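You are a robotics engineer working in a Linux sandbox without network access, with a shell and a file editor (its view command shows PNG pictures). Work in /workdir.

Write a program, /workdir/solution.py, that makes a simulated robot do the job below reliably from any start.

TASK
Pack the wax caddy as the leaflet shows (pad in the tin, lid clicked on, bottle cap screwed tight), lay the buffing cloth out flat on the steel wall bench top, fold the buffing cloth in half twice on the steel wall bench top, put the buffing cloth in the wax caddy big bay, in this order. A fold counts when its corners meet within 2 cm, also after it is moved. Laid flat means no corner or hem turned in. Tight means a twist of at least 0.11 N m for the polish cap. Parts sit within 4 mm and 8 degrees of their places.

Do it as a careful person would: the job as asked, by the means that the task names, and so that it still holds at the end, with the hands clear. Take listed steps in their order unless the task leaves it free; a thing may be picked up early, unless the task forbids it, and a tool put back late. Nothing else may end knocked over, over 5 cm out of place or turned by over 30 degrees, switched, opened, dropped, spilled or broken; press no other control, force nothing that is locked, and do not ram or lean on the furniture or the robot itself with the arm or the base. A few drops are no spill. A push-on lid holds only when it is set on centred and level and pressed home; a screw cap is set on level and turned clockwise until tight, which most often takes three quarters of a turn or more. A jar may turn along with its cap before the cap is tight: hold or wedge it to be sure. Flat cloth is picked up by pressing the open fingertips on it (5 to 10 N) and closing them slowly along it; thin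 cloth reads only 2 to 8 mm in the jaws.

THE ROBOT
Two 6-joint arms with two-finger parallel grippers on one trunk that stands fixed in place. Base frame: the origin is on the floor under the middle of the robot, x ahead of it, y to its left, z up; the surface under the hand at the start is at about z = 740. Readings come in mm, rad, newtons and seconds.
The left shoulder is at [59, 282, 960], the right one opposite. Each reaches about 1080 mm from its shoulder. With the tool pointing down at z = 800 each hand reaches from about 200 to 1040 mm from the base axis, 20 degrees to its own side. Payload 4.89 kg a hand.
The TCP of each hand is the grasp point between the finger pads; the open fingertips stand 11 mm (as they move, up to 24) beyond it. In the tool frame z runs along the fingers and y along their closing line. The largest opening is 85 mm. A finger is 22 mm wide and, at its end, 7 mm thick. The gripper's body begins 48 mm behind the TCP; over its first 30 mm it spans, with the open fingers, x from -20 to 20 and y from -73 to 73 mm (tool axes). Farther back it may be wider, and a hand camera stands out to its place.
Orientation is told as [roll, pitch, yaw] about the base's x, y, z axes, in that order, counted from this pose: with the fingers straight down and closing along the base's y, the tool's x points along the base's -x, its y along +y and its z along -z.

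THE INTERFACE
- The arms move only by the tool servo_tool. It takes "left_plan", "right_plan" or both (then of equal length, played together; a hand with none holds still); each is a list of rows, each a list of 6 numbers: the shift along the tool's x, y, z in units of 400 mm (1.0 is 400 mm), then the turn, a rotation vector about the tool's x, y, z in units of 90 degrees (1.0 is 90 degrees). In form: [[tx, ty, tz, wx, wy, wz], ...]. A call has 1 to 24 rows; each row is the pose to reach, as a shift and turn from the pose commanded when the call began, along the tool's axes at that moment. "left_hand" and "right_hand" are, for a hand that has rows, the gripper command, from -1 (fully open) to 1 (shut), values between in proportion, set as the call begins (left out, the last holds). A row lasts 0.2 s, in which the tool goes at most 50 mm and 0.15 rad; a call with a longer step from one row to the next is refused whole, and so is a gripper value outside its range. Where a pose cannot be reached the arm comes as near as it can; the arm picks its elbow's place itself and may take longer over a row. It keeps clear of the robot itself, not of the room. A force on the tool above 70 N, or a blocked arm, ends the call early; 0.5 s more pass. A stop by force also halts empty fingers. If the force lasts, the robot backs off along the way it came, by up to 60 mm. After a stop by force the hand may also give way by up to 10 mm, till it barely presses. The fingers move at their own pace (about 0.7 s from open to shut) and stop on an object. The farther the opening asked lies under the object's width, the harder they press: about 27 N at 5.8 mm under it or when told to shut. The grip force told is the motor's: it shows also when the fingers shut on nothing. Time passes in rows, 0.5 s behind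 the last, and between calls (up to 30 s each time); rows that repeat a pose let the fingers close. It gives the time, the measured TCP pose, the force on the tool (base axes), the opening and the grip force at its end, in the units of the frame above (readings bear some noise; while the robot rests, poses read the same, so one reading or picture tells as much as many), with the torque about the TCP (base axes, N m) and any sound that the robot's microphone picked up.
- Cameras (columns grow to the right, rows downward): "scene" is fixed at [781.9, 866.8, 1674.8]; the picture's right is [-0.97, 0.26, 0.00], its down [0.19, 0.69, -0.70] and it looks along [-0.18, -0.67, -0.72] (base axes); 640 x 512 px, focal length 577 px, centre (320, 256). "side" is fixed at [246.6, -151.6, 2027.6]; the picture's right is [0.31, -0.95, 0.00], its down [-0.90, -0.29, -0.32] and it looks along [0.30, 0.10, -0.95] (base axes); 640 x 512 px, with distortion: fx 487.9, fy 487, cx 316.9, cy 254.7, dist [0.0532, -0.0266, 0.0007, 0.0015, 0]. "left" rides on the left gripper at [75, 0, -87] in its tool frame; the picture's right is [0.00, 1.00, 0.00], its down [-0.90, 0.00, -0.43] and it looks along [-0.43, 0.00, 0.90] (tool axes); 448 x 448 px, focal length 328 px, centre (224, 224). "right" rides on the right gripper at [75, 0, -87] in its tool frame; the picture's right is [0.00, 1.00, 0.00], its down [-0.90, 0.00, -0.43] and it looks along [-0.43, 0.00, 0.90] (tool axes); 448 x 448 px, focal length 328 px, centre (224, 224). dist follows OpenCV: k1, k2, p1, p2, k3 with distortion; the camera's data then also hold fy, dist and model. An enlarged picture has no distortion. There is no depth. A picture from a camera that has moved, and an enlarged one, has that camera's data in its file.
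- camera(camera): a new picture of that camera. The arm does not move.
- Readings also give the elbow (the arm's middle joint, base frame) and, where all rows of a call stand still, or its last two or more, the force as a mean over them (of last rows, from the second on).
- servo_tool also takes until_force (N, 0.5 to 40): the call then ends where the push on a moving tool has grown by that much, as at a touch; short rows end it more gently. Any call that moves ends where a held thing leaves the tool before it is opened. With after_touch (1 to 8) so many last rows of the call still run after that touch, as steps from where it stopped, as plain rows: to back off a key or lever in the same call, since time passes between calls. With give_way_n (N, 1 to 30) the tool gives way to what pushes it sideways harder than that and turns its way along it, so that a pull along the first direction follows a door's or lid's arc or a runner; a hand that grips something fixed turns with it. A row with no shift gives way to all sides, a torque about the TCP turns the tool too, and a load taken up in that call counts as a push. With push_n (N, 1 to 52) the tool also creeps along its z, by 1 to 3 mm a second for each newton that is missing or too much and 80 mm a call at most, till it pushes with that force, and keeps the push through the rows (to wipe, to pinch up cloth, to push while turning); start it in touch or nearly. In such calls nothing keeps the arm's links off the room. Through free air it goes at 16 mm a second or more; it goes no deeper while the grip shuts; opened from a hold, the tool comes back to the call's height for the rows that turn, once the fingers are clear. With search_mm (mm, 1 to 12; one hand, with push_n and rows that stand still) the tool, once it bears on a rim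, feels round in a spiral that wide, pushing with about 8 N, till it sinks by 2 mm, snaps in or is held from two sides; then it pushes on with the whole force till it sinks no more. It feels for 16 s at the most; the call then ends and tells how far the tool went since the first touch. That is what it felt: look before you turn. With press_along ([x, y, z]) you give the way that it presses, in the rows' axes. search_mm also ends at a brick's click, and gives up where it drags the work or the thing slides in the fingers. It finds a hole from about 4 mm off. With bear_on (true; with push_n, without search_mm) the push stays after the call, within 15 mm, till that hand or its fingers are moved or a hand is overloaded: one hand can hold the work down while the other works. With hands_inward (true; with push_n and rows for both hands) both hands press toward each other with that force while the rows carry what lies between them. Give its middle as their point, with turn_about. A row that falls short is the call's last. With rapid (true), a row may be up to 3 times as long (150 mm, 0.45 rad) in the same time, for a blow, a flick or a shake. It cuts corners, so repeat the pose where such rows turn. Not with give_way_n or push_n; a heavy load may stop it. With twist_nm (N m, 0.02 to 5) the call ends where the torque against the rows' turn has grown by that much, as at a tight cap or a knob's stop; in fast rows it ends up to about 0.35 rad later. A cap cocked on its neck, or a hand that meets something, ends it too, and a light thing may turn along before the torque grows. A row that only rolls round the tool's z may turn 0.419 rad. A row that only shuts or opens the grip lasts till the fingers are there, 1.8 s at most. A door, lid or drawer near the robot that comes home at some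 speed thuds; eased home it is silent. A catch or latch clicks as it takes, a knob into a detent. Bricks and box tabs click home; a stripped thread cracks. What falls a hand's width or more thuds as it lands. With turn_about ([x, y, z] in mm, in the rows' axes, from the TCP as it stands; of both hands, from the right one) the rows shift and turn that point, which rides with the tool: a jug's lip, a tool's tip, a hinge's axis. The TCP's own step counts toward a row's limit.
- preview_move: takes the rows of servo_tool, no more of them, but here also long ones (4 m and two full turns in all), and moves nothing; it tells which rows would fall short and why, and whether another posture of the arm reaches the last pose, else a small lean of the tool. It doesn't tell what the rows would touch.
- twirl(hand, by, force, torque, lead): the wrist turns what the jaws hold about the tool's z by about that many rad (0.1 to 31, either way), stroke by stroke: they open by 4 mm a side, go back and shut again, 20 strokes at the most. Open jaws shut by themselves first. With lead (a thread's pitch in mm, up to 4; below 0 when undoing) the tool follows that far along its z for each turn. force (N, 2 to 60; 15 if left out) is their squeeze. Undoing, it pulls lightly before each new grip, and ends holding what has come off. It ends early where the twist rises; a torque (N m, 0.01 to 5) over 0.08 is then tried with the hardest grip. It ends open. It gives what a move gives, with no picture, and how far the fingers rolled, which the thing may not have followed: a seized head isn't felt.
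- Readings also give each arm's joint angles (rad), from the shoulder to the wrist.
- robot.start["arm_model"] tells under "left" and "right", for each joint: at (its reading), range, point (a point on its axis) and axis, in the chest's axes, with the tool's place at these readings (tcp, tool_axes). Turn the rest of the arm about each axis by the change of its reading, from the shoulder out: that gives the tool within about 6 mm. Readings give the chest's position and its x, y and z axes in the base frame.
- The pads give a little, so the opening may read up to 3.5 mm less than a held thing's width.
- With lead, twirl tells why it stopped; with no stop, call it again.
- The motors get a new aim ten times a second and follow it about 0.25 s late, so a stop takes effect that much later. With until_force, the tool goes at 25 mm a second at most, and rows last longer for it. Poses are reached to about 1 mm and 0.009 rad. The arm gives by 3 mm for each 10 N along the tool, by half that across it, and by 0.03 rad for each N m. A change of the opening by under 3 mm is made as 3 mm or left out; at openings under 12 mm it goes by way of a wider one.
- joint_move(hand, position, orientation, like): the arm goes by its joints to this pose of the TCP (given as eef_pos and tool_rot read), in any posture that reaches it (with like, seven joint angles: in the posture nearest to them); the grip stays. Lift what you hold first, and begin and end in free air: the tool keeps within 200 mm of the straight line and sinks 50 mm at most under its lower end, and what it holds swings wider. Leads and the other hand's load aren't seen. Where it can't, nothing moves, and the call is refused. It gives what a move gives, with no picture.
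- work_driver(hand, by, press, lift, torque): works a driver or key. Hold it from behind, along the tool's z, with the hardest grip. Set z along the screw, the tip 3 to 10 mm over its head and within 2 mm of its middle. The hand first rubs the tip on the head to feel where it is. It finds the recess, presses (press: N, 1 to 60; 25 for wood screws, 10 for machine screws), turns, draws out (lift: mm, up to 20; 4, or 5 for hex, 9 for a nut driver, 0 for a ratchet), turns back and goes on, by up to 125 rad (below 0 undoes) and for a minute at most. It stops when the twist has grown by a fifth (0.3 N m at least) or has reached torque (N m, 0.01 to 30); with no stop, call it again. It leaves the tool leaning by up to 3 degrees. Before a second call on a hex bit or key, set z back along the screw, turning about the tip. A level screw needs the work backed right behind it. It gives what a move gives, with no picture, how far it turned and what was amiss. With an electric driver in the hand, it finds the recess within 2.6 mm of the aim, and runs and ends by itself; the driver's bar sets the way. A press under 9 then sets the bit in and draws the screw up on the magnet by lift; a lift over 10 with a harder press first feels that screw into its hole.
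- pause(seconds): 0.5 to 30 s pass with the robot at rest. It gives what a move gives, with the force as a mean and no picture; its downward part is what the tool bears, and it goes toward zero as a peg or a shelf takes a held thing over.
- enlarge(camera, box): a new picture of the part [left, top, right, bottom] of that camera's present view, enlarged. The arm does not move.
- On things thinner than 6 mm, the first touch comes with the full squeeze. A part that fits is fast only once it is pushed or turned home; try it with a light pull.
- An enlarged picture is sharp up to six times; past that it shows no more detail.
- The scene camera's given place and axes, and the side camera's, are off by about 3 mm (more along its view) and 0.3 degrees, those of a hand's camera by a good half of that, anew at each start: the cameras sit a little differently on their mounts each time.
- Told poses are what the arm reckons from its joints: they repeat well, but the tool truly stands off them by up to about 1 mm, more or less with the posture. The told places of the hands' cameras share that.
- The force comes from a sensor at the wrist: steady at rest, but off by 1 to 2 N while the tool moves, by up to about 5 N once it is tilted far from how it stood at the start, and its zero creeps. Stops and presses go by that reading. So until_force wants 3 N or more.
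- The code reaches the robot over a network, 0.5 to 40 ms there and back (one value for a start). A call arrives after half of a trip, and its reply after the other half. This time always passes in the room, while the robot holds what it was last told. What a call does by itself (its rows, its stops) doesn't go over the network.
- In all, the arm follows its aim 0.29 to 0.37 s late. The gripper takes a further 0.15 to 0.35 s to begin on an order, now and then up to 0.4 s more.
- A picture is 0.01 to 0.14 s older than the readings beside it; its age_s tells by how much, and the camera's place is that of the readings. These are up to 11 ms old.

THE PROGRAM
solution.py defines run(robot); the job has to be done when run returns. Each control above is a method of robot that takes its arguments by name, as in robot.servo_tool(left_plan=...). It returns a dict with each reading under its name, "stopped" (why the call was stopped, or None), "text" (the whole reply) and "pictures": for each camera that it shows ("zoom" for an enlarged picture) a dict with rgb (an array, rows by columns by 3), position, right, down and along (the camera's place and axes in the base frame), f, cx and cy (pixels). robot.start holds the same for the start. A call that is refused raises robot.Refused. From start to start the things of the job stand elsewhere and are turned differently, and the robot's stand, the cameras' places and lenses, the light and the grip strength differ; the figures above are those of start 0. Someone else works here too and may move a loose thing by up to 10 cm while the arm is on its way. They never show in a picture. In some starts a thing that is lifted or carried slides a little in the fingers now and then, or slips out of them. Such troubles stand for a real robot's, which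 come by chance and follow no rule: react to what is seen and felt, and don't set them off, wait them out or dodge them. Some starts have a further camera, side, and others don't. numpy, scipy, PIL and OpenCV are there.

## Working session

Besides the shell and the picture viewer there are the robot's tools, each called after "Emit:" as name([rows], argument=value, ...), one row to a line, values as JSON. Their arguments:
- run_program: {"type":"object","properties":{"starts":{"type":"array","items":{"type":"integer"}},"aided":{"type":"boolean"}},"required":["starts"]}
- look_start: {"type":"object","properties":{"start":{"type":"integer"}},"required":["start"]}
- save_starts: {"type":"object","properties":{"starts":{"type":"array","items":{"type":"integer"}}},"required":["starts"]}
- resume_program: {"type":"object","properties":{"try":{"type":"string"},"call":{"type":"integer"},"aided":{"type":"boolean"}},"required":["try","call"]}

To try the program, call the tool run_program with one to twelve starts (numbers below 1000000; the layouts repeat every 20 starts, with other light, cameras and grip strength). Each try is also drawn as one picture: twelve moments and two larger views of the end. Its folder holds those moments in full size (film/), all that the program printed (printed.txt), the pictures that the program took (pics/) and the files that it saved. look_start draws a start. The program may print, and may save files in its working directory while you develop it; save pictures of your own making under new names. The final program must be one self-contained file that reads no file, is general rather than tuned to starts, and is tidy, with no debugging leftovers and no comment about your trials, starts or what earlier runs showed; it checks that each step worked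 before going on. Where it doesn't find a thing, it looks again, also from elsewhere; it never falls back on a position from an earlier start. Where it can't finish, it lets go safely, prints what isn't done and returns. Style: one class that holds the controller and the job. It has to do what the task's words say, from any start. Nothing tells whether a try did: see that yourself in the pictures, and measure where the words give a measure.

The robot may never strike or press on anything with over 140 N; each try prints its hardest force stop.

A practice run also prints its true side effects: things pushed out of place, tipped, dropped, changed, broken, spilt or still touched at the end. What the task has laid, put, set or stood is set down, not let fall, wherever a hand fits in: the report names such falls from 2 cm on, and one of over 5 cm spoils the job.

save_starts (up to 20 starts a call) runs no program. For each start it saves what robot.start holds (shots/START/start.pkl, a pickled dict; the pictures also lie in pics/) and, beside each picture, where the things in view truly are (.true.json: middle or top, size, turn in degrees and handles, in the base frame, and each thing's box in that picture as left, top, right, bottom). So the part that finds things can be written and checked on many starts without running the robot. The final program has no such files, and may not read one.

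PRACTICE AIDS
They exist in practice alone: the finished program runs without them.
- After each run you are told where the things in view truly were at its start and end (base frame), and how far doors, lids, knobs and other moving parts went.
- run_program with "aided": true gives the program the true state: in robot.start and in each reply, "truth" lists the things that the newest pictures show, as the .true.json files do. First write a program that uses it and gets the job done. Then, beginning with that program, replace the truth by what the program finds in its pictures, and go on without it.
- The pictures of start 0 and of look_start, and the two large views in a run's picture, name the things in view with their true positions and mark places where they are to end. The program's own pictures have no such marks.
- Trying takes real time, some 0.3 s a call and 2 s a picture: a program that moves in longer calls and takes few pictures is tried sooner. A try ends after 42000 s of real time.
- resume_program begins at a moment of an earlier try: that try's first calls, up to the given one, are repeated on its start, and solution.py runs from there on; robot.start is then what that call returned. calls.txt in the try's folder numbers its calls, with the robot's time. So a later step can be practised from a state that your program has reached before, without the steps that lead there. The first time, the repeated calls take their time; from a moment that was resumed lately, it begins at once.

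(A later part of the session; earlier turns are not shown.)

```bash
cd /workdir && cat src/60_cloth.py src/70_fold.py
```

```text
    # --------------------------------------------------------- handling the cloth

    def leaning(self, xy, z, yaw, forward=(0, 0), lean=0.0):
        """The pose with the shut fingertips at xy and z and the hand leaning forward over them."""
        turn = Rotation.from_rotvec([-lean * forward[1], lean * forward[0], 0]) * Rotation.from_euler("z", yaw)
        roll, pitch, about = turn.as_euler("xyz")
        return np.array([*([*xy, z] + turn.apply([0, 0, self.tip(0)])), roll, pitch, yaw + self.wrap(about - yaw)])

    def spatula(self, xy, z, yaw, forward, opening):
        """The leaning pose in which the lower of the open fingertips is at xy and z."""
        pose = self.leaning(xy, z, yaw, forward, SLANT)
        _, closing, fingers = self.axes(pose).T
        pose[:3] += np.sign(closing[2]) * closing * opening / 2 + (self.tip(0) - self.tip(opening)) * fingers
        return pose

    def abreast(self, way, width, **options):
        """Moves both hands, so far apart, through steps of (middle, z, turn of their line, yaws to it, lean)."""
        return self.follow(
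            {hand: [self.leaning(middle + self.turned([0, SIDE[hand] * width / 2], turn), z, turn + yaws[index], *lean)
                    for middle, z, turn, yaws, *lean in way] for index, hand in enumerate(HANDS)}, **options)

    @staticmethod
    def elbow_room(turn):
        """How near the hands may come to each other when their line is turned so far from the y axis."""
        return 132 + 70 * np.sin(turn) ** 2

    def awkward(self, hand, xy, yaw):
        """By how much (mm) a hand on the bench there would overreach or crowd what stands near."""
        gap = np.maximum(*self.gaps(self.leaning(xy, TABLE, yaw), 40, self.obstacles("cloth"))).min()
        return (3 * max(0, self.stretch(hand, xy) - REACH - 40) + max(0, 230 - xy[0]) + 3 * max(0, 5 - gap)
                + 200 * max(0, abs(yaw - self.heading(hand, xy)) - 2.8))

    def touch(self, spots, opening, push):
        """Presses the open fingertips on the cloth at {hand: (xy, yaw)}; False if a hand does not get there."""
        grips = dict.fromkeys(spots, opening)
        hover = {hand: self.at(xy, 830, yaw) for hand, (xy, yaw) in spots.items()}
        self.fly({hand: self.detour(hand, pose, 900) for hand, pose in hover.items()}, grips)
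        if any(np.linalg.norm((self.pose(hand) - pose)[:3]) > 8 for hand, pose in hover.items()):
            self.say("blocked")  # dev
            return False
        self.follow({hand: [self.at(xy, TABLE + 4 + self.tip(opening), yaw)] for hand, (xy, yaw) in spots.items()},
                    step=25)
        self.stand(grips, rows=3, push_n=push)
        return True

    def lift_off(self, hands):
        self.follow({hand: [self.raised(hand, 830)] for hand in hands}, step=25)

    def holds_cloth(self, *hands):
        return all(1.3 < self.opening(hand) < 20 for hand in hands)

    def pinch(self, spots, trials, slack=None, thickest=20, opening=PINCH):
        """Pinches the cloth up at the spots, the hands first pushing it together by slack, and tries the hold by
        lifting it to these heights; False, with the hands clear, if one of them has nothing or too much."""
        self.log("spots", {h: (xy.round(), round(float(np.degrees(y)))) for h, (xy, y) in spots.items()})  # dev
        if not self.touch(spots, opening, 7):
            return False
        if slack is not None:
            self.follow({hand: [self.pose(hand) - [*(SIDE[hand] * slack / 2), 0, 0, 0, 0]] for hand in HANDS},
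                        step=6, push_n=7)
        self.stand(dict.fromkeys(spots, 0), rows=2, push_n=7)
        self.say("shut", spots)  # dev
        pressing = {hand: self.pose(hand) for hand in spots}
        for height in trials:
            self.follow({hand: [pose + [0, 0, height, 0, 0, 0]] for hand, pose in pressing.items()}, step=20, hold=2)
            self.say("trial", spots)  # dev
            if not self.holds_cloth(*spots) or max(map(self.opening, spots)) > thickest:
                self.follow({hand: [pose + [0, 0, 3, 0, 0, 0]] for hand, pose in pressing.items()}, step=20)
                self.unpinch(spots, opening)
                return False
        return True

    def unpinch(self, hands, opening=PINCH):
        """Opens the pressing fingertips, which smooths out what they gathered, and lifts them off."""
        self.stand(dict.fromkeys(hands, opening + 6), rows=3, push_n=5)
        self.lift_off(hands)

    # ---------------------------------------------------------------- laying flat

    def trail(self, hand, body):
        """Hangs the cloth from one hand and lays it down by drawing it over the bench; body: where it lay."""
        start = self.pose(hand)

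        def plan(forward):
            yaw = start[5] + self.wrap(self.bearing(-forward) - self.bearing(body))
            ends = self.work - 260 * forward, self.work + 230 * forward
            return 20 * abs(yaw - start[5]) + sum(self.awkward(hand, xy, yaw) for xy in ends), yaw, forward, *ends
        _, yaw, forward, first, last = min(map(plan, DIAGONALS), key=lambda option: option[0])
        self.move(hand, self.raised(hand, 860), *self.detour(hand, self.at(first, 1174, yaw), 1174), step=40, hold=3)
        self.move(hand, *(self.leaning(first + run * forward, TABLE + z, yaw)
                          for run, z in ((140, 375), (268, 300), (365, 195), (420, 120))), step=148, rapid=True)
        self.move(hand, self.leaning(last, TABLE + 35, yaw), self.leaning(last - 20 * forward, TABLE + 3, yaw), step=20)
        self.say("trailed %s" % forward, [hand])  # dev
        self.unpinch([hand])

    def hoist(self, corner, inset, thickest):
        """Shakes the cloth out by one corner; False if that is not caught."""
        holds = [(corner.xy + self.turned([inset, 12 * sense], self.bearing(leg)), self.bearing(leg) + half)
                 for sense, leg in zip((1, -1), corner.legs) for half in (QUARTER, -QUARTER)]
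        hand, xy, yaw = min(((hand, xy, self.wrap(yaw)) for hand in HANDS for xy, yaw in holds),
                            key=lambda hold: self.stretch(*hold[:2]) + 10 * self.awkward(*hold) + 10 * abs(hold[2]))
        self.park(OTHER[hand])
        if not self.pinch({hand: (xy, yaw)}, (25, 60), thickest=thickest):
            return False
        self.trail(hand, corner.inward)
        return True

    def holds_along(self, corners, heights, sense, inset):
        """The holds from which the other hand is reached anticlockwise (sense 1) or clockwise (-1)."""
        holds = []
        for corner in corners:
            onward = corner.legs[sense < 0]
            holds.append(Hold(corner.xy + self.turned([inset, 12 * sense], self.bearing(onward)), onward, corner.doubt, True))
        for index in range(0, len(self.cloth), 12):
            behind, ahead = self.cloth.take([index - 20 * sense, index + 20 * sense], 0, mode="wrap")
            onward = self.unit(ahead - behind)
            doubt = 3 + self.bulk(heights, index) + (40 - np.linalg.norm(ahead - behind)) / 2
            holds.append(Hold((ahead + behind) / 2 + self.turned(12 * onward, sense * QUARTER), onward, doubt, False))
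        border = self.cloth.astype(np.float32)
        return [hold._replace(doubt=hold.doubt + sum(
            max(0, 4 - cv2.pointPolygonTest(border, tuple(hold.xy + finger * hold.onward), True)) / 3 for finger in (-21, 21)))
            for hold in holds]

    @staticmethod
    def repeats(xy, tried):
        """What speaks against a spot near those that were tried in vain."""
        return 1.5 * sum(np.linalg.norm(xy - other) < 30 for other in tried)

    def pairing(self, left, right, tried):
        """How poor two holds are as the ends of one hem, and the hands' spots there."""
        across = left.xy - right.xy
        turn, width = self.wrap(self.bearing(across) - QUARTER), np.linalg.norm(across)
        whole = left.at_corner and right.at_corner
        sure = max(left.doubt, right.doubt) < 2.5
        cost = (3 * max(0, abs(turn) - 1.3) + max(0, self.elbow_room(turn) + 22 - width) / 4
                + 3.5 * (width > CLOTH - 45) + (0 if whole else abs(width - 225) / 70))
        spots = {}
        for hand, hold in zip(HANDS, (left, right)):
            twist = self.wrap(self.bearing(hold.onward) + SIDE[hand] * QUARTER - turn)
            spots[hand] = hold.xy, turn + twist
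            cost += hold.doubt + (0.8 if sure else 2.2) * abs(twist) + self.repeats(hold.xy, tried)
        return cost, spots

    def best_hem(self, corners, heights, inset, tried):
        """The cost and the spots of the best hold for two hands, and the side (x) on which the cloth lies of them."""
        holds = {sense: self.holds_along(corners, heights, sense, inset) for sense in (1, -1)}
        pairs = [(*self.pairing(left, right, tried), side) for side in (1, -1)
                 for left in holds[side] for right in holds[-side] if left.at_corner or right.at_corner]
        pairs = [(cost + sum(self.awkward(hand, *spot) for hand, spot in spots.items()) / 8, spots, side)
                 for cost, spots, side in sorted(pairs, key=lambda pair: pair[0])[:200]]
        return min(pairs, key=lambda pair: pair[0] + 1.2 * (pair[2] > 0))

    def take_hem(self, spots, thickest):
        """Pinches the cloth at both spots, lifts it and draws it taut; gives the width, or None if it is lost."""
        across = spots["left"][0] - spots["right"][0]
        turn = self.wrap(self.bearing(across) - QUARTER)
        slack = min(PINCH, np.linalg.norm(across) - self.elbow_room(turn))
        if not self.pinch(spots, (25, 70), slack * self.unit(across) if slack > 5 else None, thickest):
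            return None
        left, right = (self.pose(hand) for hand in HANDS)
        middle, twists = (left + right)[:2] / 2, np.array([left[5], right[5]]) - turn
        way = [(middle + (self.work - middle) * done, z, turn * (1 - done), twists * (1 - done))
               for done, z in ((0, 1036), (0.33, 1066), (0.67, 1066), (1, 1066))]
        self.abreast(way, max(self.elbow_room(turn), 0.95 * np.linalg.norm((left - right)[:2])), step=40)
        self.say("lifted")  # dev
        if self.holds_cloth(*HANDS) and self.pose("left")[2] > 1050:
            self.abreast(way[-1:], 380, step=5, until_force=3)
            width = np.linalg.norm((self.pose("left") - self.pose("right"))[:2]) - 8
            self.say("taut %.0f" % (width + 8))  # dev
            if self.holds_cloth(*HANDS):
                return width
        hand = "left" if self.holds_cloth("left") else "right"
        self.stand({OTHER[hand]: 40})
        self.park(OTHER[hand])
        self.trail(hand, self.work - self.pose(hand)[:2])
        return None

    def spread(self, width, side, over_edge):
        """Lays the hanging cloth down so that it trails behind the held hem on this side (x).

        A brisk pull makes the lower hem land trailing; drawn up over the bench's edge, it is unrolled from below."""
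        def way(*steps):
            return [(self.work + (side * x, 0), TABLE + z, 0, (0, 0)) for x, z in steps]
        if over_edge:
            edge = self.work[0] - self.caddy["bay"][0] + EDGE
            steps = (-70, 300), (50, 295), (50, 160), (-30, 175), (-130, 220), (-200, 200), (-330, 45)
            self.abreast(way(*((edge + x, z) for x, z in steps)), width, step=30)
        else:
            tall = 0.78 if width > 260 else 1
            self.abreast(way((195, 312 * tall)), width, step=35, hold=3)
            steps = (53, 280), (-67, 195), (-132, 115), (-162, 70)
            self.abreast(way(*((x, z * tall) for x, z in steps)), width, step=148, rapid=True)
        self.say("drawn")  # dev
        self.abreast(way((-200, 26)), width, step=20)
        self.abreast(way((-192, 1)), width - 16, step=10)
        self.stand(dict.fromkeys(HANDS, 40), rows=3, push_n=5)
        self.follow({hand: [self.pose(hand) + [0, SIDE[hand] * 28, 0, 0, 0, 0]] for hand in HANDS}, step=6, push_n=5)
        self.lift_off(HANDS)

    def haul(self, side):
        """Draws the cloth along by its two corners on this side (x), which pulls out its wrinkles."""
        ways = {hand: np.array([side, SIDE[hand]]) for hand in HANDS}
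        spots = {hand: (self.cloth[(self.cloth @ way).argmax()] - 20 * way, 0.0) for hand, way in ways.items()}
        room = min(80, min(185 - side * (xy[0] - self.work[0]) for xy, _ in spots.values()))
        apart = np.clip((CLOTH - 36 - np.linalg.norm(spots["left"][0] - spots["right"][0])) / 2, 3, 15)
        if room > 20 and self.touch(spots, 10, 5):
            self.follow({hand: [self.pose(hand) + [side * room, apart * SIDE[hand], 0, 0, 0, 0]] for hand in HANDS},
                        step=12, push_n=5)
            self.lift_off(HANDS)

    def uncurl(self, corner):
        """Opens a creased corner: one hand lifts the hem beside it, and the other slips a finger under that hem and
        draws its nearly shut jaws along it and over the corner."""
        turn = self.skew()
        end, side = np.sign(self.turned(corner - self.cloth.mean(0), -turn))
        if not 340 < corner[0] < self.leaflet[:, 0].min() - 80:
            self.haul(-end)
            return
        hand, holder = HANDS if side > 0 else HANDS[::-1]
        along, inward = self.turned([[end, 0], [0, -side]], turn)
        hem, yaw = corner - 140 * along, turn + side * QUARTER
        self.park(hand)
        if not self.pinch({holder: (hem + 12 * inward, yaw)}, [20]):
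            return
        pressing = self.pose(holder) - [0, 0, 17, 0, 0, 0]
        self.move(holder, self.leaning(hem + 12 * inward - 12 * along, TABLE + 55, yaw, inward, 0.75), step=15)
        self.fly({hand: self.detour(hand, self.at(hem + 30 * along - 150 * inward, 900, turn), 900)}, {hand: 70})
        for run, depth, z, roll, opening, lift in self.STRIP:
            poses = {hand: self.spatula(hem + run * along + depth * inward, TABLE + z, turn + roll * end * side, -inward, opening),
                     holder: self.leaning(hem + 12 * inward - 12 * along, TABLE + lift, yaw, inward, 0.75 * min(1, lift / 40))}
            self.follow({name: [pose] for name, pose in poses.items()}, step=20 if depth < 0 else 8, grips={hand: opening})
            self.short(poses); self.say("strip %d" % run)  # dev
            if self.PEEK and depth > 0: self.peek("s%d" % run, hand)  # dev
        self.move(hand, self.raised(hand, 900))
        self.park(hand)
        self.move(holder, pressing, step=10)
        self.unpinch([holder])

    def shake_out(self, heights, tried, over_edge):
        """Lifts the cloth by its best holds and lays it down anew. Gives the side (x) on which it trails if a whole
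        hem was held, 0 after any other hold, and None, with the spots added to tried, if nothing was caught."""
        corners = self.corners(heights)
        if not corners:
            return None
        inset, thickest = (30, 35, 26)[len(tried) // 2 % 3], 20 if tried else TWO_PLIES[1]
        cost, spots, side = self.best_hem(corners, heights, inset, tried)
        self.log("pair %.1f" % cost, side)  # dev
        if cost > 13 or self.rounds == 1:
            corner = min(corners, key=lambda corner: corner.doubt + self.repeats(corner.xy, tried))
            self.log("HOIST", corner.xy, round(corner.doubt, 1))  # dev
            tried += [corner.xy] * 2
            return 0 if self.hoist(corner, inset, thickest) else None
        self.log("SPREAD")  # dev
        tried += [xy for xy, _ in spots.values()]
        width = self.take_hem(spots, thickest)
        if width is None:
            return None
        whole = 180 < width < 235
        self.log("EDGE" if whole and side < 0 and over_edge else "FLING")  # dev
        self.spread(width, side, whole and side < 0 and over_edge)
        return side * whole

    def flatten(self):
        """Works the cloth till it is seen to lie flat: shakes it out, hauls it smooth and opens creased corners."""
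        around, tried, hauls, uncurls, stubborn = self.cloth.mean(0), [], [], 2, False
        while self.rounds < ROUNDS:
            self.rounds += 1
            heights = self.view_cloth(around)
            around, tips = self.cloth.mean(0), list(self.tips(heights))
            self.viewed(self.corners(heights))  # dev
            flat, worst = self.lies_flat(tips), max(tips, key=lambda tip: tip.flaw)
            if flat and (worst.flaw < 22 or not uncurls):
                return
            if self.share() > 0.72 and (len(hauls) == 2 or hauls and not (flat or worst.blunt)):
                self.log("HAUL")  # dev
                self.haul(hauls.pop())
            elif self.share() > 0.88 and worst.flaw > 14 and uncurls:
                self.log("UNCURL", worst.xy)  # dev
                self.uncurl(worst.xy)
                hauls, uncurls = [np.sign(worst.xy[0] - around[0])], uncurls - 1
            else:
                side, hauls = self.shake_out(heights, tried, stubborn), []
                if side is not None:
                    around, tried, uncurls = self.work, [], 3
                if side:
                    hauls, stubborn = [-side, side], True
        raise Unfinished("the cloth could not be laid flat")

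    # -------------------------------------------------------- folding and stowing

    def fold_across(self, middles):
        """Lifts the cloth at both ends of the crease till its halves hang, and lays them down toward the caddy."""
        near, far = middles[[1, 3]]
        along = self.unit(far - near)
        turn, yaws = self.wrap(self.bearing(along) - QUARTER), (QUARTER, QUARTER)
        ends = far - 12 * along, near + 12 * along
        if not self.pinch({hand: (xy, turn + QUARTER) for hand, xy in zip(HANDS, ends)}, [20]):
            return False
        width = np.linalg.norm(ends[0] - ends[1]) + 1
        last = np.array([min(680, self.leaflet[:, 0].min() - 45) - CLOTH / 2, self.work[1] - 56])
        while self.span("left", self.leaning(last + (width / 2, 0), TABLE + 14, 0.0, (0, -1), STEEP)) > 785:
            last[1] += 3

        def way(*steps):
            return [(last + (0, back), TABLE + z, -QUARTER, yaws, (0, -1), lean * STEEP) for back, z, lean in steps]
        if not self.BRISK: self.abreast([(np.mean(ends, 0), TABLE + 155, turn, yaws), *way((280, 155, 0), (255, 122, 0), (190, 114, 0.2), (110, 59, 0.7), (25, 25, 1), (0, 14, 1))], width, step=25); self.say("fold1 laid"); return True  # dev
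        self.abreast([(np.mean(ends, 0), TABLE + 155, turn, yaws), *way((290, 148, 0))], width, step=25, hold=3)
        self.abreast(way((155, 115, 0.15), (100, 70, 0.45)), width, step=148, turn=0.4, rapid=True)
        self.abreast(way((60, 42, 0.85), (25, 25, 1), (0, 14, 1)), width, step=20)
        self.say("fold1 laid")  # dev
        return True

    def withdraw(self, opening, shifts):
        """Opens the hands, draws them off the cloth by {hand: shift} and raises them."""
        self.stand(dict.fromkeys(shifts, opening))
        self.follow({hand: [self.pose(hand) + [*shift, 0, 0, 0] + [0, 0, up, 0, 0, 0] for up in (0, 80)]
                     for hand, shift in shifts.items()}, step=12)

    def view_strip(self, heel):
        """The near and the far open corner of the once folded cloth, or None if its layers do not cover."""
        middle = heel + (CLOTH / 2, CLOTH / 4)
        self.fly({"left": [self.raised("left", 930), self.eye(middle, 400, (0, 90))]}, {"left": 85})
        self.note(self.robot.pause(seconds=0.5))
        pic = self.picture("left", [*middle, TABLE], 200)
        far, near, hinge = (self.outermost(pic, middle + np.sign(way) * (CLOTH / 2, CLOTH / 4), way)
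                            for way in DIAGONALS[[0, 1, 3]])
        self.log("STRIP heel", heel, "near", near, "far", far, "hinge", hinge); self.report()  # dev
        if any(xy is None for xy in (far, near, hinge)):
            return None
        return (near, far) if np.hypot(*(far - near)) < CLOTH + 12 and np.hypot(*(far - hinge)) < CLOTH / 2 + 8 else None

    def catch_hem(self, heel, corner, entry):
        """While the right hand lifts the strip by its heel, the left one slips a finger under the near hem, entry
        from the crease, runs along that hem to the open corner and shuts on both layers."""
        def left(x, y, z, opening):
            return self.spatula(heel + (x, y), TABLE + z, -QUARTER, (-1, 0), opening)

        def right(x, y, z):
            return self.leaning(heel + (x, y), TABLE + z, 0.0, (0, -1), STEEP)
        x, y = corner - heel
        self.fly({"left": [self.at(heel + (0, 150), 900, -QUARTER)]}, {"left": 76})
        for *place, opening, lifted, step in (
                (-20, 85, 60, 76, (20, 26, 42), 20), (-14, entry, 8, 76, (20, 26, 42), 20),
                (22, entry, 8, 76, (20, 26, 42), 10), (22, 48, 9, 44, (20, 26, 42), 6), (20, 64, 9, 12, (18, 24, 34), 6),
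                (20 + x / 2, 94, 7.4, 12, (16, 21, 26), 10), (21 + x, y - 21, 7.4, 12, (15, 19, 22), 10)):
            self.follow({"left": [left(*place, opening)], "right": [right(*lifted)]}, step=step, turn=0.11,
                        grips={"left": opening})
            self.short({"left": left(*place, opening), "right": right(*lifted)})  # dev
            if place[1] == entry or self.PEEK and place[1] < 70: self.peek("at%d_%d" % tuple(place[:2]))  # dev
        self.stand({"left": 0})
        self.peek("caught")  # dev
        return self.holds_cloth(*HANDS) and self.opening("left") > TWO_PLIES[0]

    def swing(self, far, turn, width, *way):
        """Moves the held hem along the strip through steps of (x, z, lean, twist): the place of the left fingertips
        from the far corner, their lean, and the twist of the right hand, which holds the hem nearer to its edge."""
        ahead, aside = self.turned(np.eye(2), turn)
        paths = {hand: [] for hand in HANDS}
        for x, z, lean, twist in way:
            xy = far + x * ahead - INSET * aside
            paths["left"].append(self.leaning(xy, TABLE + z, turn - QUARTER, ahead, lean))
            paths["right"].append(self.leaning(xy - 9 * np.cos(twist) * ahead - width * aside,
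                                               TABLE + z + 9 * np.sin(twist), turn - twist, -aside, STEEP))
        self.follow(paths, step=20, turn=0.11)
        self.short({hand: path[-1] for hand, path in paths.items()})  # dev

    def fold_over(self, far):
        """Draws the strip back from the leaflet and lays the held hem over onto the far one, which the left camera
        keeps in sight; gives the middle of the folded cloth."""
        y = self.fingertips("left")[1]
        width = y - self.fingertips("right")[1]
        far = np.array([min(far[0] - 40, self.leaflet[:, 0].min() - 150), y + INSET])
        near = far - (CLOTH - 10, 0)
        self.swing(far, 0.0, width, (-258, 50, -0.4, 0.6), (-222, 83, -0.5, 0.87))
        for step in self.ARC:
            self.note(self.robot.pause(seconds=0.5))
            seen = self.outermost(self.picture("left", [*far, TABLE], 70), far, DIAGONALS[0])
            self.log("FAR expected", far, "seen", seen, "tips", self.fingertips("left")); self.report()  # dev
            far = far if seen is None else seen - 2
            self.swing(far, self.bearing(far - near), width, step)
        self.peek("laid")  # dev
        self.withdraw(15, {"left": (26, 0, 10), "right": (0, -22, 16)})
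        return far - CLOTH / 4

    def fold_twice(self):
        """Folds the flat cloth; gives the middles of its sides, or None if a fold does not measure right."""
        for _ in range(4):
            middles, size = self.gauge("left", self.cloth.mean(0), 210)
            if size.min() < CLOTH - 20:
                return None
            if self.fold_across(middles):
                break
        else:
            return None
        heel, back_off = self.fingertips("right")[:2] - (12, 18), (0, -17, 14)
        held = self.holds_cloth(*HANDS)
        self.withdraw(24, {"left": back_off})
        for entry in (30, 20):
            corners = self.view_strip(heel) if held else None
            if corners is None:
                break
            if self.catch_hem(heel, corners[0], entry):
                middles, size = self.gauge("right", self.fold_over(corners[1]), 140)
                return middles if np.abs(size - CLOTH / 2 - 2).max() < self.LEEWAY else None
            self.withdraw(24, {"left": (-30, 0, 15)})
            held = self.holds_cloth("right")
        self.withdraw(24, {"right": back_off})
        return None

    def stow(self, middles, heel):
        """Takes the folded cloth by the corner where all its layers join, the one nearest to heel, and draws it
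        cornerwise over the caddy's rim into the bay; gives where that corner then is."""
        centre = middles.mean(0)
        heel = min(middles + np.roll(middles, 1, 0) - centre, key=lambda xy: np.linalg.norm(xy - heel))
        ahead, forward = self.unit(heel - centre), DIAGONALS[3]
        depth, opening, twist = self.GRAB
        start, end = heel - depth * ahead, self.caddy["bay"] + (98 - depth) * forward
        if not self.pinch({"right": (start, self.bearing(-ahead) + twist)}, [15], opening=opening):
            return heel
        self.report()  # dev
        if self.BENCH: return self.bench_trial(start, ahead, depth, opening, twist)  # dev
        turns = [start, end - np.clip((end - start) @ forward, 0, 330) * forward, end]
        tail, way = centre, [self.leaning(start, TABLE + 20, self.bearing(-ahead) + twist)]
        for first, second in zip(turns, turns[1:]):
            for xy in np.linspace(first, second, int(np.linalg.norm(second - first) / 20) + 2)[1:]:
                tail = xy + 70 * self.unit(tail - xy)
                z = np.interp(np.linalg.norm(xy - end), (0, 60, 260, 330), (760, 800, 800, 760))
                way.append(self.leaning(xy, z, self.bearing(tail - xy) + twist))
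        self.move("right", *way, self.leaning(end, 750, way[-1][5]), step=25)
        self.say("in bay", ["right"]); self.report()  # dev
        heel = self.pose("right")[:2] + depth * forward
        self.unpinch(["right"], opening)
        return heel

    def fold_cloth(self):
        """Lays the cloth flat and folds it, anew if a fold goes wrong; gives the middles of its sides."""
        self.work = np.array([min(760, self.leaflet[:, 0].min() - 45) - 195, max(self.caddy["bay"][1] + 380, 10)])
        while True:
            self.flatten()
            middles = self.fold_twice()
            if middles is not None:
                return middles
            self.log("REFOLD")  # dev

    def stow_cloth(self, middles):
        heel = middles.mean(0) - 100
        for _ in range(3):
            heel = self.stow(middles, heel)
            middles, size = self.gauge("right", self.spot_cloth("right", heel, 310)[1], 140)
            if middles is None or size.max() > 180:
                break
            if np.abs(self.cloth - self.caddy["bay"]).max() < 108:
                return
        raise Unfinished("the cloth does not lie folded in the bay")
```

```bash
cd /workdir && cat src/00_head.py src/10_motion.py src/90_main.py src/dev.py exps/f1.py exps/full.py mk.sh
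```

```text
from collections import namedtuple

import cv2
import numpy as np
from scipy import ndimage
from scipy.optimize import least_squares
from scipy.spatial.transform import Rotation

HANDS = ("left", "right")
OTHER = {"left": "right", "right": "left"}
SIDE = {"left": 1, "right": -1}
ARM_BASE = {"left": np.array([60.0, 420.0]), "right": np.array([60.0, -420.0])}
PARKED = {"left": (400.0, 540.0), "right": (400.0, -390.0)}
SHOULDER = 960.0
REACH = 800.0
DOWN = np.diag([-1.0, 1.0, -1.0])
LENS = np.array([75.0, 0.0, -87.0])
TABLE = 740.0
QUARTER = np.pi / 2

# bite: how high over its foot the fingertips take a part. well, mouth, seat: where it goes,
# the height at which its foot enters and the height at which it rests. yaw: of the hand there.
Part = namedtuple("Part", "width height bite well mouth seat yaw")
PARTS = {
    "tin": Part(56, 38, 21, "big well", 760, 744, 0.8),
    "pad": Part(44, 16, 6.5, "big well", 782, 778, 0.8),
    "lid": Part(58, 24, 8, "big well", 782, 775.5, 0.8),
    "bottle": Part(38, 89, 40, "middle well", 760, 744, -QUARTER),
    "cap": Part(25, 17, 4, "middle well", 833, 827, 2.55),
    "brush": Part(27, 76, 32, "small well", 760, 744, -QUARTER),
}
# What a thing shows from above: a circle's radius, the colour in it, and its depth under the top.
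CIRCLES = {
    "tin": (26, "yellow", 0), "pad": (21.7, "orange", 0), "filled tin": (26, "orange", 0), "lid": (28.5, "dark", 0),
    "bottle": (18.6, "white", 19), "cap": (12.3, "green", 0), "brush": (12.7, "dark", 6),
    "big well": (29, "bluish", 0), "middle well": (20.2, "bluish", 0), "small well": (14.2, "bluish", 0),
}
# Places in the caddy, from its middle, along its long side and to the left of that.
CADDY = {"big well": (110, 67), "middle well": (110, -10.5), "small well": (110, -75), "bay": (-39, 0)}

EDGE = 401.0  # from the middle of the bay to the near edge of the bench

CLOTH = 297.0
DIAGONALS = np.array([[1, 1], [-1, 1], [-1, -1], [1, -1]]) / np.sqrt(2)
PINCH = 36.0
# The jaws read less than the first with one ply of cloth in them, and more than the second with four.
TWO_PLIES = (2.15, 3.35)
# How far a hand leans when it lays a hem down, and when it runs a finger under one.
STEEP, SLANT = 0.87, 0.8
INSET = 22.5  # from the open corner to the left fingertips that hold the hem for the second fold
ROUNDS = 30
# A point of the cloth's outline. legs: the ways along the outline from it, anticlockwise and clockwise.
Corner = namedtuple("Corner", "xy legs inward index doubt")
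# One of the four tips of the nearly flat cloth. xy: where it belongs. flaw: how far it falls short or stands up.
Tip = namedtuple("Tip", "xy blunt flaw")
# Where a hand can pinch the outline. onward: the way along it toward the other hand.
Hold = namedtuple("Hold", "xy onward doubt at_corner")


class Unfinished(Exception):
    """A step could not be done."""


class WaxKitJob:
    """Controller and job. A pose is [x, y, z, roll, pitch, yaw] in the base frame (mm, rad)."""

    def __init__(self, robot):
        self.robot = robot
        self.state = dict(robot.start)
        self.loose = {}
        self.packed = []
        self.caddy = {}
        self.leaflet = None
        self.cloth = None
        self.work = None
        self.rounds = 0
        self.lens_error = {hand: np.zeros(2) for hand in HANDS}

    # ------------------------------------------------------------------ readings

    def note(self, reply):
        self.state.update(reply)
        return reply

    def pose(self, hand):
        """The measured pose, its yaw counted within the range of the last joint."""
        roll, pitch, yaw = self.state[hand + "_tool_rot"]
        joints = self.state[hand + "_joint angles"]
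        roughly = SIDE[hand] * (joints[-1] - joints[0])
        return np.array([*self.state[hand + "_eef_pos"], roll, pitch, roughly + self.wrap(yaw - roughly)])

    def fingertips(self, hand):
        pose = self.pose(hand)
        return pose[:3] + self.tip(0) * self.axes(pose)[:, 2]

    def force(self, hand):
        return np.array(self.state[hand + "_contact_force"])

    def opening(self, hand):
        return self.state[hand + "_opening"]

    # ------------------------------------------------------------------ geometry

    @staticmethod
    def wrap(angle, period=2 * np.pi):
        return (angle + period / 2) % period - period / 2

    @staticmethod
    def unit(vector):
        return np.asarray(vector, float) / max(np.linalg.norm(vector), 1e-9)

    @staticmethod
    def turned(vectors, angle):
        return np.asarray(vectors, float) @ [[np.cos(angle), np.sin(angle)], [-np.sin(angle), np.cos(angle)]]

    @staticmethod
    def bearing(vector):
        return np.arctan2(vector[1], vector[0])

    @staticmethod
    def axes(pose):
        return Rotation.from_euler("xyz", pose[3:]).as_matrix() @ DOWN

    @staticmethod
    def at(xy, z, yaw):
        return np.array([xy[0], xy[1], z, 0.0, 0.0, yaw])

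    @staticmethod
    def tip(opening):
        """How far the fingertips stand beyond the TCP at this opening."""
        return 24.3 - 57.15 + np.sqrt(57.15 ** 2 - (opening / 2 - 6) ** 2)

    @staticmethod
    def heading(hand, xy):
        """The yaw at which the last joint is in the middle of its range when the hand is at xy."""
        ray = np.asarray(xy[:2]) - ARM_BASE[hand]
        return np.arctan2(ray[1], ray[0]) + SIDE[hand] * np.arcsin(min(1.0, 134 / np.linalg.norm(ray)))

    @staticmethod
    def stretch(hand, xy):
        return np.linalg.norm(np.asarray(xy[:2]) - ARM_BASE[hand])

    def span(self, hand, pose):
        """How far the end of the forearm is from the shoulder in this pose; the straight arm spans 817 mm."""
        fingers = self.axes(pose)[:, 2]
        wrist = pose[:3] - 242 * fingers
        across = np.array([*self.turned([0, 1], self.heading(hand, wrist)), 0])
        arm = wrist - 100 * self.unit(np.cross(fingers, across)) - [*ARM_BASE[hand], SHOULDER]
        return np.linalg.norm(arm - (arm @ across) * across)

    def reachable(self, hand, pose):
        """The pose, drawn toward the arm's base if it lies too far out."""
        pose = np.array(pose, float)
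        while self.span(hand, pose) > 800:
            pose[:2] += 3 * self.unit(ARM_BASE[hand] - pose[:2])
        return pose

    # -------------------------------------------------------------------- motion

    def play(self, tracks, grips=None, slips=3, **options):
        """Runs equally long lists of poses, one for each hand that moves; goes on after so many slips from a hand."""
        for hand, width in (grips or {}).items():
            options[hand + "_hand"] = float(np.clip(1 - width / 42.5, -1, 1))
        done, total = 0, len(next(iter(tracks.values())))
        while True:
            starts = {hand: self.pose(hand) for hand in tracks}
            count = min(24, total - done)
            while count > 1 and any(abs(t[done + count - 1][5] - starts[h][5]) > 3.0 for h, t in tracks.items()):
                count -= 1
            for hand, track in tracks.items():
                back = self.axes(starts[hand]).T
                options[hand + "_plan"] = [
                    [*map(float, back @ (pose[:3] - starts[hand][:3]) / 400),
                     *map(float, Rotation.from_matrix(back @ self.axes(pose)).as_rotvec() / QUARTER)]
                    for pose in track[done:done + count]]
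            reply = self.note(self.robot.servo_tool(**options))
            if slips and "left the tool" in (reply["stopped"] or ""):
                self.say("slip stop")  # dev
                slips -= 1
                done += int(np.argmin(sum(np.linalg.norm((np.array(track[done:done + count]) - self.pose(hand))[:, :3], axis=1)
                                          for hand, track in tracks.items())))
            elif done + count == total or reply["stopped"]:
                return reply
            else:
                done += count
            tracks = self.bridged(tracks, done, options.get("rapid", False))
            total = len(next(iter(tracks.values())))

    def bridged(self, tracks, done, rapid):
        """The tracks with rows added where a hand lags too far behind its next row."""
        rows = self.between({h: self.pose(h) for h in tracks}, {h: t[done] for h, t in tracks.items()},
                            140 if rapid else 48, 0.42 if rapid else 0.14)
        return {hand: track[:done] + rows[hand] + track[done + 1:] for hand, track in tracks.items()}

    @staticmethod
    def between(starts, ends, step, turn):
        count = max(max(np.linalg.norm((ends[h] - starts[h])[:3]) / step,
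                        np.linalg.norm((ends[h] - starts[h])[3:]) / turn) for h in starts)
        count = max(1, int(np.ceil(count)))
        return {h: list(np.linspace(starts[h], ends[h], count + 1)[1:]) for h in starts}

    def follow(self, paths, step=45.0, turn=0.14, hold=0, grips=None, **options):
        """Moves one or both hands through their waypoints in straight lines."""
        tracks = {hand: [] for hand in paths}
        last = {hand: self.pose(hand) for hand in paths}
        for index in range(max(map(len, paths.values()))):
            ends = {hand: self.reachable(hand, path[min(index, len(path) - 1)]) for hand, path in paths.items()}
            for hand, rows in self.between(last, ends, step, turn).items():
                tracks[hand] += rows
            last = ends
        return self.play({h: t + [t[-1]] * hold for h, t in tracks.items()}, grips, **options)

    def move(self, hand, *poses, grip=None, **options):
        return self.follow({hand: poses}, grips=None if grip is None else {hand: grip}, **options)

    def fly(self, paths, grips=None):
        """A brisk move of empty hands through free air."""
        return self.follow(paths, step=90.0, turn=0.36, hold=1, grips=grips, rapid=True)

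    def stand(self, grips, rows=1, **options):
        """Sets the grip of hands that stand still."""
        return self.play({hand: [self.pose(hand)] * rows for hand in grips}, grips, **options)

    def raised(self, hand, z):
        pose = self.pose(hand)
        pose[2] = max(pose[2], z)
        return pose

    def detour(self, hand, goal, z):
        """Waypoints up to height z, round the leaflet and on to the goal."""
        start = self.raised(hand, z)
        over = np.array([*goal[:2], max(z, goal[2]), *goal[3:]])
        way = [start, over, goal]
        if self.leaflet is not None and abs(start[1] - goal[1]) > 30:
            front, (right, left) = self.leaflet[:, 0].min() - 75, self.leaflet[:, 1]
            if min(start[1], goal[1]) < left + 100 and max(start[1], goal[1]) > right - 100:
                way[1:1] = [np.array([min(pose[0], front), *pose[1:]]) for pose in (start, over)]
        kept = [self.pose(hand)]
        for pose in way[:-1]:
            if min(np.abs(pose - other).max() for other in (kept[-1], goal)) > 3:
                kept.append(pose)
        return kept[1:] + [goal]

    def travel(self, hand, goal, grip=None):
        """Takes an empty hand over everything that stands on the bench."""
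        self.fly({hand: self.detour(hand, goal, 890)}, None if grip is None else {hand: grip})

    def park(self, hand):
        goal = self.at(PARKED[hand], 1040, 0.0)
        if np.linalg.norm((self.pose(hand) - goal)[:3]) > 20:
            self.travel(hand, goal)

    # ------------------------------------------------------------------- the job

    def let_down(self):
        """Lowers whatever a hand still holds till it bears, and opens the hand."""
        for hand in HANDS:
            if self.state[hand + "_grip_force"] > 2 and self.opening(hand) > 0.7:
                pose = self.pose(hand)
                self.move(hand, self.at(pose, TABLE + 28, pose[5]), step=5, until_force=4)
                self.stand({hand: min(85, self.opening(hand) + 12)})

    def do(self):
        steps = ["pack the caddy", "lay the cloth flat and fold it twice", "put the cloth in the bay"]
        try:
            self.pack_caddy()
            steps.pop(0)
            middles = self.fold_cloth()
            steps.pop(0)
            self.stow_cloth(middles)
            print("The job is done.")
        except (Unfinished, self.robot.Refused) as trouble:
            print(f"Stopped, as {trouble}. Not done: {'; '.join(steps)}.")
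            self.let_down()
        for hand in HANDS:
            self.park(hand)


def run(robot):
    WaxKitJob(robot).do()


import time, json
TRUE={'tin':'paste wax tin','pad':'applicator pad','lid':'wax tin lid','bottle':'polish bottle','cap':'polish cap','brush':'detail brush'}
class Dev(WaxKitJob):
    def __init__(s, robot):
        super().__init__(robot); s.T0=time.time(); s.f=open('log.txt','a'); s.T={}; s.n=0; s.tag='x'; s.note(robot.start)
        if 'left_eef_pos' not in s.state: s.note(robot.pause(seconds=.5))
    def note(s,r):
        for t in r.get('truth') or []: s.T[t['name']]=t
        r=super().note(r)
        if r.get('pictures'): s.fresh=s.state['t']
        if r.get('stopped') and not any(w in r['stopped'] for w in ('changed by as muc','left the tool')) or 'short' in (r.get('text') or ''):
            import inspect; s.log('  !STOP',[f.function for f in inspect.stack()[1:7] if f.function not in('play','follow','move')],(r.get('stopped') or '')[:160],[l[:160] for l in r['text'].split('\n') if 'short' in l or 'hardest' in l])
        return r
    def log(s,*a):
        np.set_printoptions(precision=1,suppress=True,linewidth=250)
        print('[%4.0f %5.1f]'%(time.time()-s.T0,s.state['t']),*a,file=s.f,flush=True)
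    def truth(s,name):
        for t in s.state.get('truth') or []:
            if t['name']==TRUE.get(name,name): return t
    def say(s,tag,hands=HANDS):
        st=s.state
        s.log(tag,*[f"| {h[0]} {st[h+'_eef_pos']} F{st[h+'_contact_force']} o{st[h+'_opening']} g{st[h+'_grip_force']}" for h in hands],(st['stopped'] or '')[:70],[l for l in st['text'].split('\n') if 'heard' in l] or '')
    def picture(s,hand,around=None,half=None):
        import inspect
        pic=super().picture(hand,around,half); s.n+=1
        fr=inspect.stack()[1]; 
        for fr in inspect.stack()[1:]:
            if not fr.function.startswith('<'): break
        name='p%03d_%s_%s'%(s.n,fr.function,str(fr.frame.f_locals.get('name','')).replace(' ',''))
        d={k:(v.tolist() if isinstance(v,np.ndarray) else v) for k,v in pic.items() if k not in('rgb','image')}
        d.update(truth=s.state.get('truth'),cloth=s.truth('buffing cloth'),known=s.T,hand=hand,pose=s.pose(hand).tolist(),opening=s.opening(hand),t=s.state['t'],around=None if around is None else [float(v) for v in around])
        cv2.imwrite(name+'.png',pic['rgb'][:,:,::-1]); json.dump(d,open(name+'.json','w')); return pic
    def true_at(s,name):
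        t=s.truth(name.replace('filled ','')); return t and (t['centre'],t['tilt'])
    def in_hand(s,hand,name): return ''
    def own(s):
        c=s.T.get('buffing cloth'); return None if c is None else np.array(c['own_corners'])
    def viewed(s,corners):
        if not s.truth('buffing cloth'): s.scene()
        c=s.T.get('buffing cloth')
        if c is None: s.log('VIEW %.3f'%s.share(),sorted(round(float(k.doubt),1) for k in corners)[:5]); return
        O=s.own(); f=lambda k:(lambda d:'%.1f%s'%(k.doubt,'T%d'%d.argmin() if d.min()<9 else ''))(np.linalg.norm(O[:,:2]-k.xy,axis=1))
        s.log('VIEW p%d %.3f'%(s.n-4,s.share()),c['lies_open'],c['top_z'],' '.join(f(k) for k in sorted(corners,key=lambda k:k.doubt)[:5]),O.astype(int).tolist())
    def gauged(s,middles,sizes):
        if not s.truth('buffing cloth'): s.scene()
        O=s.own()
        if O is None: s.log('GAUGE',np.mean(sizes,0)); return
        s.log('GAUGE p%d'%(s.n-1),'size',np.mean(sizes,0),'spread %.0f'%np.linalg.norm(O-O[:,None],axis=2).max(),O.astype(int).tolist(),'mid',np.mean(middles,0).round(1).tolist(),'diff',np.mean(middles[0]-middles[1],0))
    LEEWAY=10.5; fresh=-1
    def report(s):
        if not s.truth('buffing cloth') or s.fresh!=s.state['t']: s.scene()
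        if not s.truth('buffing cloth') and s.robot.start.get('truth') is not None: s.note(s.robot.camera(camera='right'))
        O=s.own()
        if O is not None and s.truth('buffing cloth'): s.log('   true',O.round(1).tolist(),s.T['buffing cloth']['top_z'])
    def short(s,poses):
        for h,p in poses.items():
            e=np.linalg.norm((s.pose(h)-p)[:3]); a=np.abs((s.pose(h)-p)[3:]).max()
            if e>3 or a>.05: s.log('  SHORT',h,round(e),round(a,2),p.round(1),s.state['stopped'])
    def peek(s,name,h='left'):
        p=s.pose(h); s.picture(h,p[:3]+s.axes(p)@[0,0,25],80); s.say(name); s.report()
    BRISK=True; PEEK=False; GRAB=(23,56,0); BENCH=False; ARC=((-137,141,-0.1,QUARTER),(-70,111,.3,2.0),(-36,62,.5,2.35),(-16,15,.6,2.7))
    STRIP=((6,-40,50,.6,70,55),(6,-12,12,.6,70,55),(6,24,12,.6,70,55),(36,24,9,.2,44,50),(52,25,8,0,12,32),(66,26,8,0,5,20),(92,26,8,0,5,14),(92,26,8,0,0,14),(135,26,8,0,6,14))
    def bench_trial(s,start,ahead,depth,opening,twist):
        yaw=s.pose('right')[5]; s.move('right',s.leaning(start+35*ahead,795,yaw),s.leaning(start+50*ahead,795,yaw),s.leaning(start+70*ahead,760,yaw),s.leaning(start+70*ahead,746,yaw),step=25)
        s.say('in bay (bench)',['right']); s.report(); s.unpinch(['right'],opening); return start+(70+depth)*ahead
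    def bias(s,b): s.ARC=((-141+b,137+b,-0.1,QUARTER),(-76+1.5*b,108+.85*b,.3,2.0),(-43+1.8*b,60+.55*b,.5,2.35),(-24+2*b,15,.6,2.7))
    def scene(s):
        if s.robot.start.get('truth') is not None: s.note(s.robot.camera(camera='scene'))
    def sweep(s):
        s.survey([]); b=s.caddy['bay']; n={'left':0,'right':0}
        for i in range(10):
            s.scene(); todo=[s.T[TRUE[k]] for k in ['bottle','brush','tin','lid','pad','cap'] if TRUE[k] in s.T]
            todo=[t for t in todo if b[1]+100<t['centre'][1]<b[1]+790 and t['centre'][2]>735]
            if not todo: break
            t=todo[0]; p=t['centre']; d=t['size'][0]; z=max(747,740+t['size'][2]-25)+s.tip(d); h='left' if p[1]>20 else 'right'
            if t.get('tilt',0)>30: z=747+s.tip(d)
            if s.pose(OTHER[h])[2]<1000: s.park(OTHER[h])
            s.travel(h,s.at(p,880,0),min(85,d+26)); s.move(h,s.at(p,z,0)); s.stand({h:0}); j=n[h]; n[h]+=1
            q=b+([-310+70*(j%3),885-70*(j//3)] if h=='left' else [-320+70*(j%3),-190+70*(j//3)])
            s.fly({h:[s.at(p,890,0),s.at(q,890,0),s.at(q,z+40,0)]}); s.move(h,s.at(q,z+8,0),step=20); s.stand({h:min(85,d+20)}); s.fly({h:[s.at(q,900,0)]})
        s.loose={}; s.log('swept',[(k,s.T[TRUE[k]]['centre']) for k in TRUE if TRUE[k] in s.T],b)
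def variant():
    L=open('/workdir/variants.txt').read().strip().split('\n'); open('/workdir/variants.txt','w').write('\n'.join(L[1:])+'\n'); return eval('dict(%s)'%L[0]),L[0]
def run(robot):
    import traceback,os,re
    k=int(re.findall(r'start(\d+)',os.getcwd())[-1]); s=Dev(robot); V,txt=variant(); s.log('VAR',txt); s.__dict__.update(V)
    L=open(V['src']+'/log.txt').read(); v=[float(a) for a in re.findall(r'-?\d+\.?\d*',L.split('survey')[1].split('{')[0])]
    s.caddy={'bay':np.array(v[:2])}; s.leaflet=np.array(v[2:6]).reshape(2,2); s.scene(); O=s.own()[:,:2]; s.cloth=np.vstack([np.linspace(O[i],O[(i+1)%4],150) for i in range(4)])
    s.work=np.array([min(760, s.leaflet[:, 0].min() - 45) - 195, max(s.caddy["bay"][1] + 380, 10)])
    try:
        if V.get('flatten'): s.rounds=ROUNDS-V['flatten']; s.flatten()
        m=s.fold_twice(); s.log('folded',m)
        if V.get('STOW') and m is not None: s.stow_cloth(m); s.log('DONE')
    except Exception as e: s.log('FAILED',repr(e),traceback.format_exc()[-600:])
ROUNDS=16
def run(robot):
    import traceback,os,re
    k=int((re.findall(r'start(\d+)',os.getcwd()) or [0])[-1]); s=Dev(robot); s.log('VAR')
    try:
        try: s.pack_caddy(); s.log('PACKED')
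        except Exception as e:
            s.log('FAILED PACK',repr(e),traceback.format_exc()[-600:]); s.stand({h:85 for h in HANDS}); s.follow({h:[s.raised(h,900)] for h in HANDS}); s.sweep()
        s.stow_cloth(s.fold_cloth()); s.log('DONE')
    except Exception as e: s.log('FAILED',repr(e),traceback.format_exc()[-600:])
    for h in HANDS: s.park(h)
#!/bin/bash
cd /workdir
if [ -n "$1" ]; then cat src/[0-8]*.py src/dev.py $1 > solution.py; else cat src/[0-9]*.py | grep -v '# dev$' > solution.py; fi
python3 -m py_compile solution.py && date
```

Emit:
resume_program(try="046_start85", call=160, aided=true)

```text
start 85: the program ran to its end; ended at 224 s after 1 calls; force stops 0; side effects: none; picture: runs/054_start85/film.png
truly, at the start (base frame, mm): paste wax tin middle [663.0, 386.0, 759.0], turned -168.0 degrees; polish bottle middle [537.0, 373.0, 784.0], turned -19.0 degrees; detail brush middle [593.0, 313.0, 778.0], turned -116.0 degrees; applicator pad middle [796.0, -22.0, 748.0], turned -65.0 degrees; wax tin lid middle [595.0, 28.0, 752.0], turned -163.0 degrees; polish cap middle [459.0, 127.0, 748.0], turned 60.0 degrees; buffing cloth middle [824.0, 311.0, 757.0], its own corners [[868.0, 378.0, 741.0], [912.0, 295.0, 753.0], [723.0, 238.0, 742.0], [807.0, 396.0, 741.0]], 31% lying open; steel wall bench top top [680.0, -45.0, 740.0], turned -90.0 degrees; wax caddy big bay top [691.0, -380.0, 744.0], turned -90.0 degrees; wax caddy middle [730.0, -380.0, 755.0], turned -90.0 degrees
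truly, at the end (base frame, mm): paste wax tin middle [521.0, 507.0, 759.0], turned -169.0 degrees; polish bottle middle [377.0, 505.0, 784.0], turned -19.0 degrees; detail brush middle [448.0, 506.0, 778.0], turned -118.0 degrees; applicator pad middle [364.0, -567.0, 748.0], turned -67.0 degrees; wax tin lid middle [375.0, 435.0, 752.0], turned -164.0 degrees; polish cap middle [445.0, 436.0, 748.0], turned 61.0 degrees; buffing cloth middle [555.0, 18.0, 741.0], its own corners [[704.0, 155.0, 741.0], [703.0, -127.0, 742.0], [409.0, -126.0, 741.0], [428.0, 147.0, 760.0]], 97% lying open; steel wall bench top top [680.0, -45.0, 740.0], turned -90.0 degrees; wax caddy big bay top [691.0, -380.0, 744.0], turned -90.0 degrees; leaflet middle [953.0, 13.0, 873.0], turned -92.0 degrees
```

```bash
cd /workdir && ls runs/054_start85 | head; cat runs/054_start85/log.txt; cat runs/054_start85/printed.txt; cat variants.txt; tail -3 runs/054_start85/calls.txt; tail -15 solution.py
```

```text
calls.txt
film
film.png
log.txt
pics
printed.txt
solution.py
[   0 224.0] VAR src='/workdir/runs/046_start85',flatten=5,STOW=1,PEEK=True
[   1 224.0] FAILED TypeError("'int' object is not callable") Traceback (most recent call last):
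  File "solution.py", line 1461, in run
    if V.get('flatten'): s.rounds=ROUNDS-V['flatten']; s.flatten()
                                                       ~~~~~~~~~^^
TypeError: 'int' object is not callable


159 224.0 s servo_tool
160 224.0 s enlarge
161 224.1 s camera
            s.fly({h:[s.at(p,890,0),s.at(q,890,0),s.at(q,z+40,0)]}); s.move(h,s.at(q,z+8,0),step=20); s.stand({h:min(85,d+20)}); s.fly({h:[s.at(q,900,0)]})
        s.loose={}; s.log('swept',[(k,s.T[TRUE[k]]['centre']) for k in TRUE if TRUE[k] in s.T],b)
def variant():
    L=open('/workdir/variants.txt').read().strip().split('\n'); open('/workdir/variants.txt','w').write('\n'.join(L[1:])+'\n'); return eval('dict(%s)'%L[0]),L[0]
def run(robot):
    import traceback,os,re
    k=int(re.findall(r'start(\d+)',os.getcwd())[-1]); s=Dev(robot); V,txt=variant(); s.log('VAR',txt); s.__dict__.update(V)
    L=open(V['src']+'/log.txt').read(); v=[float(a) for a in re.findall(r'-?\d+\.?\d*',L.split('survey')[1].split('{')[0])]
    s.caddy={'bay':np.array(v[:2])}; s.leaflet=np.array(v[2:6]).reshape(2,2); s.scene(); O=s.own()[:,:2]; s.cloth=np.vstack([np.linspace(O[i],O[(i+1)%4],150) for i in range(4)])
    s.work=np.array([min(760, s.leaflet[:, 0].min() - 45) - 195, max(s.caddy["bay"][1] + 380, 10)])
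    try:
        if V.get('flatten'): s.rounds=ROUNDS-V['flatten']; s.flatten()
        m=s.fold_twice(); s.log('folded',m)
        if V.get('STOW') and m is not None: s.stow_cloth(m); s.log('DONE')
    except Exception as e: s.log('FAILED',repr(e),traceback.format_exc()[-600:])
```

```bash
cd /workdir && sed -i "s/if V.get('flatten'): s.rounds=ROUNDS-V\['flatten'\]/if V.get('R'): s.rounds=ROUNDS-V['R']/" exps/f1.py && ./mk.sh exps/f1.py && echo "src='/workdir/runs/046_start85',R=5,STOW=1,PEEK=True" > variants.txt && grep -n "V.get" solution.py
```

```text
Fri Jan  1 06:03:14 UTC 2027
1461:        if V.get('R'): s.rounds=ROUNDS-V['R']; s.flatten()
1463:        if V.get('STOW') and m is not None: s.stow_cloth(m); s.log('DONE')
```

Emit:
resume_program(try="046_start85", call=160, aided=true)

```text
start 85: the program ran to its end; ended at 388 s after 127 calls; force stops 3, the hardest at 113 N; side effects: none; picture: runs/055_start85/film.png
truly, at the start (base frame, mm): paste wax tin middle [663.0, 386.0, 759.0], turned -168.0 degrees; polish bottle middle [537.0, 373.0, 784.0], turned -19.0 degrees; detail brush middle [593.0, 313.0, 778.0], turned -116.0 degrees; applicator pad middle [796.0, -22.0, 748.0], turned -65.0 degrees; wax tin lid middle [595.0, 28.0, 752.0], turned -163.0 degrees; polish cap middle [459.0, 127.0, 748.0], turned 60.0 degrees; buffing cloth middle [824.0, 311.0, 757.0], its own corners [[868.0, 378.0, 741.0], [912.0, 295.0, 753.0], [723.0, 238.0, 742.0], [807.0, 396.0, 741.0]], 31% lying open; steel wall bench top top [680.0, -45.0, 740.0], turned -90.0 degrees; wax caddy big bay top [691.0, -380.0, 744.0], turned -90.0 degrees; wax caddy middle [730.0, -380.0, 755.0], turned -90.0 degrees
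truly, at the end (base frame, mm): paste wax tin middle [521.0, 507.0, 759.0], turned -169.0 degrees; polish bottle middle [377.0, 505.0, 784.0], turned -19.0 degrees; detail brush middle [448.0, 506.0, 778.0], turned -118.0 degrees; applicator pad middle [364.0, -567.0, 748.0], turned -67.0 degrees; wax tin lid middle [375.0, 435.0, 752.0], turned -164.0 degrees; polish cap middle [445.0, 436.0, 748.0], turned 61.0 degrees; buffing cloth middle [415.0, -12.0, 749.0], its own corners [[361.0, 153.0, 741.0], [362.0, -129.0, 741.0], [586.0, -104.0, 745.0], [343.0, -37.0, 742.0]], 40% lying open; steel wall bench top top [680.0, -45.0, 740.0], turned -90.0 degrees; wax caddy big bay top [691.0, -380.0, 744.0], turned -90.0 degrees
```

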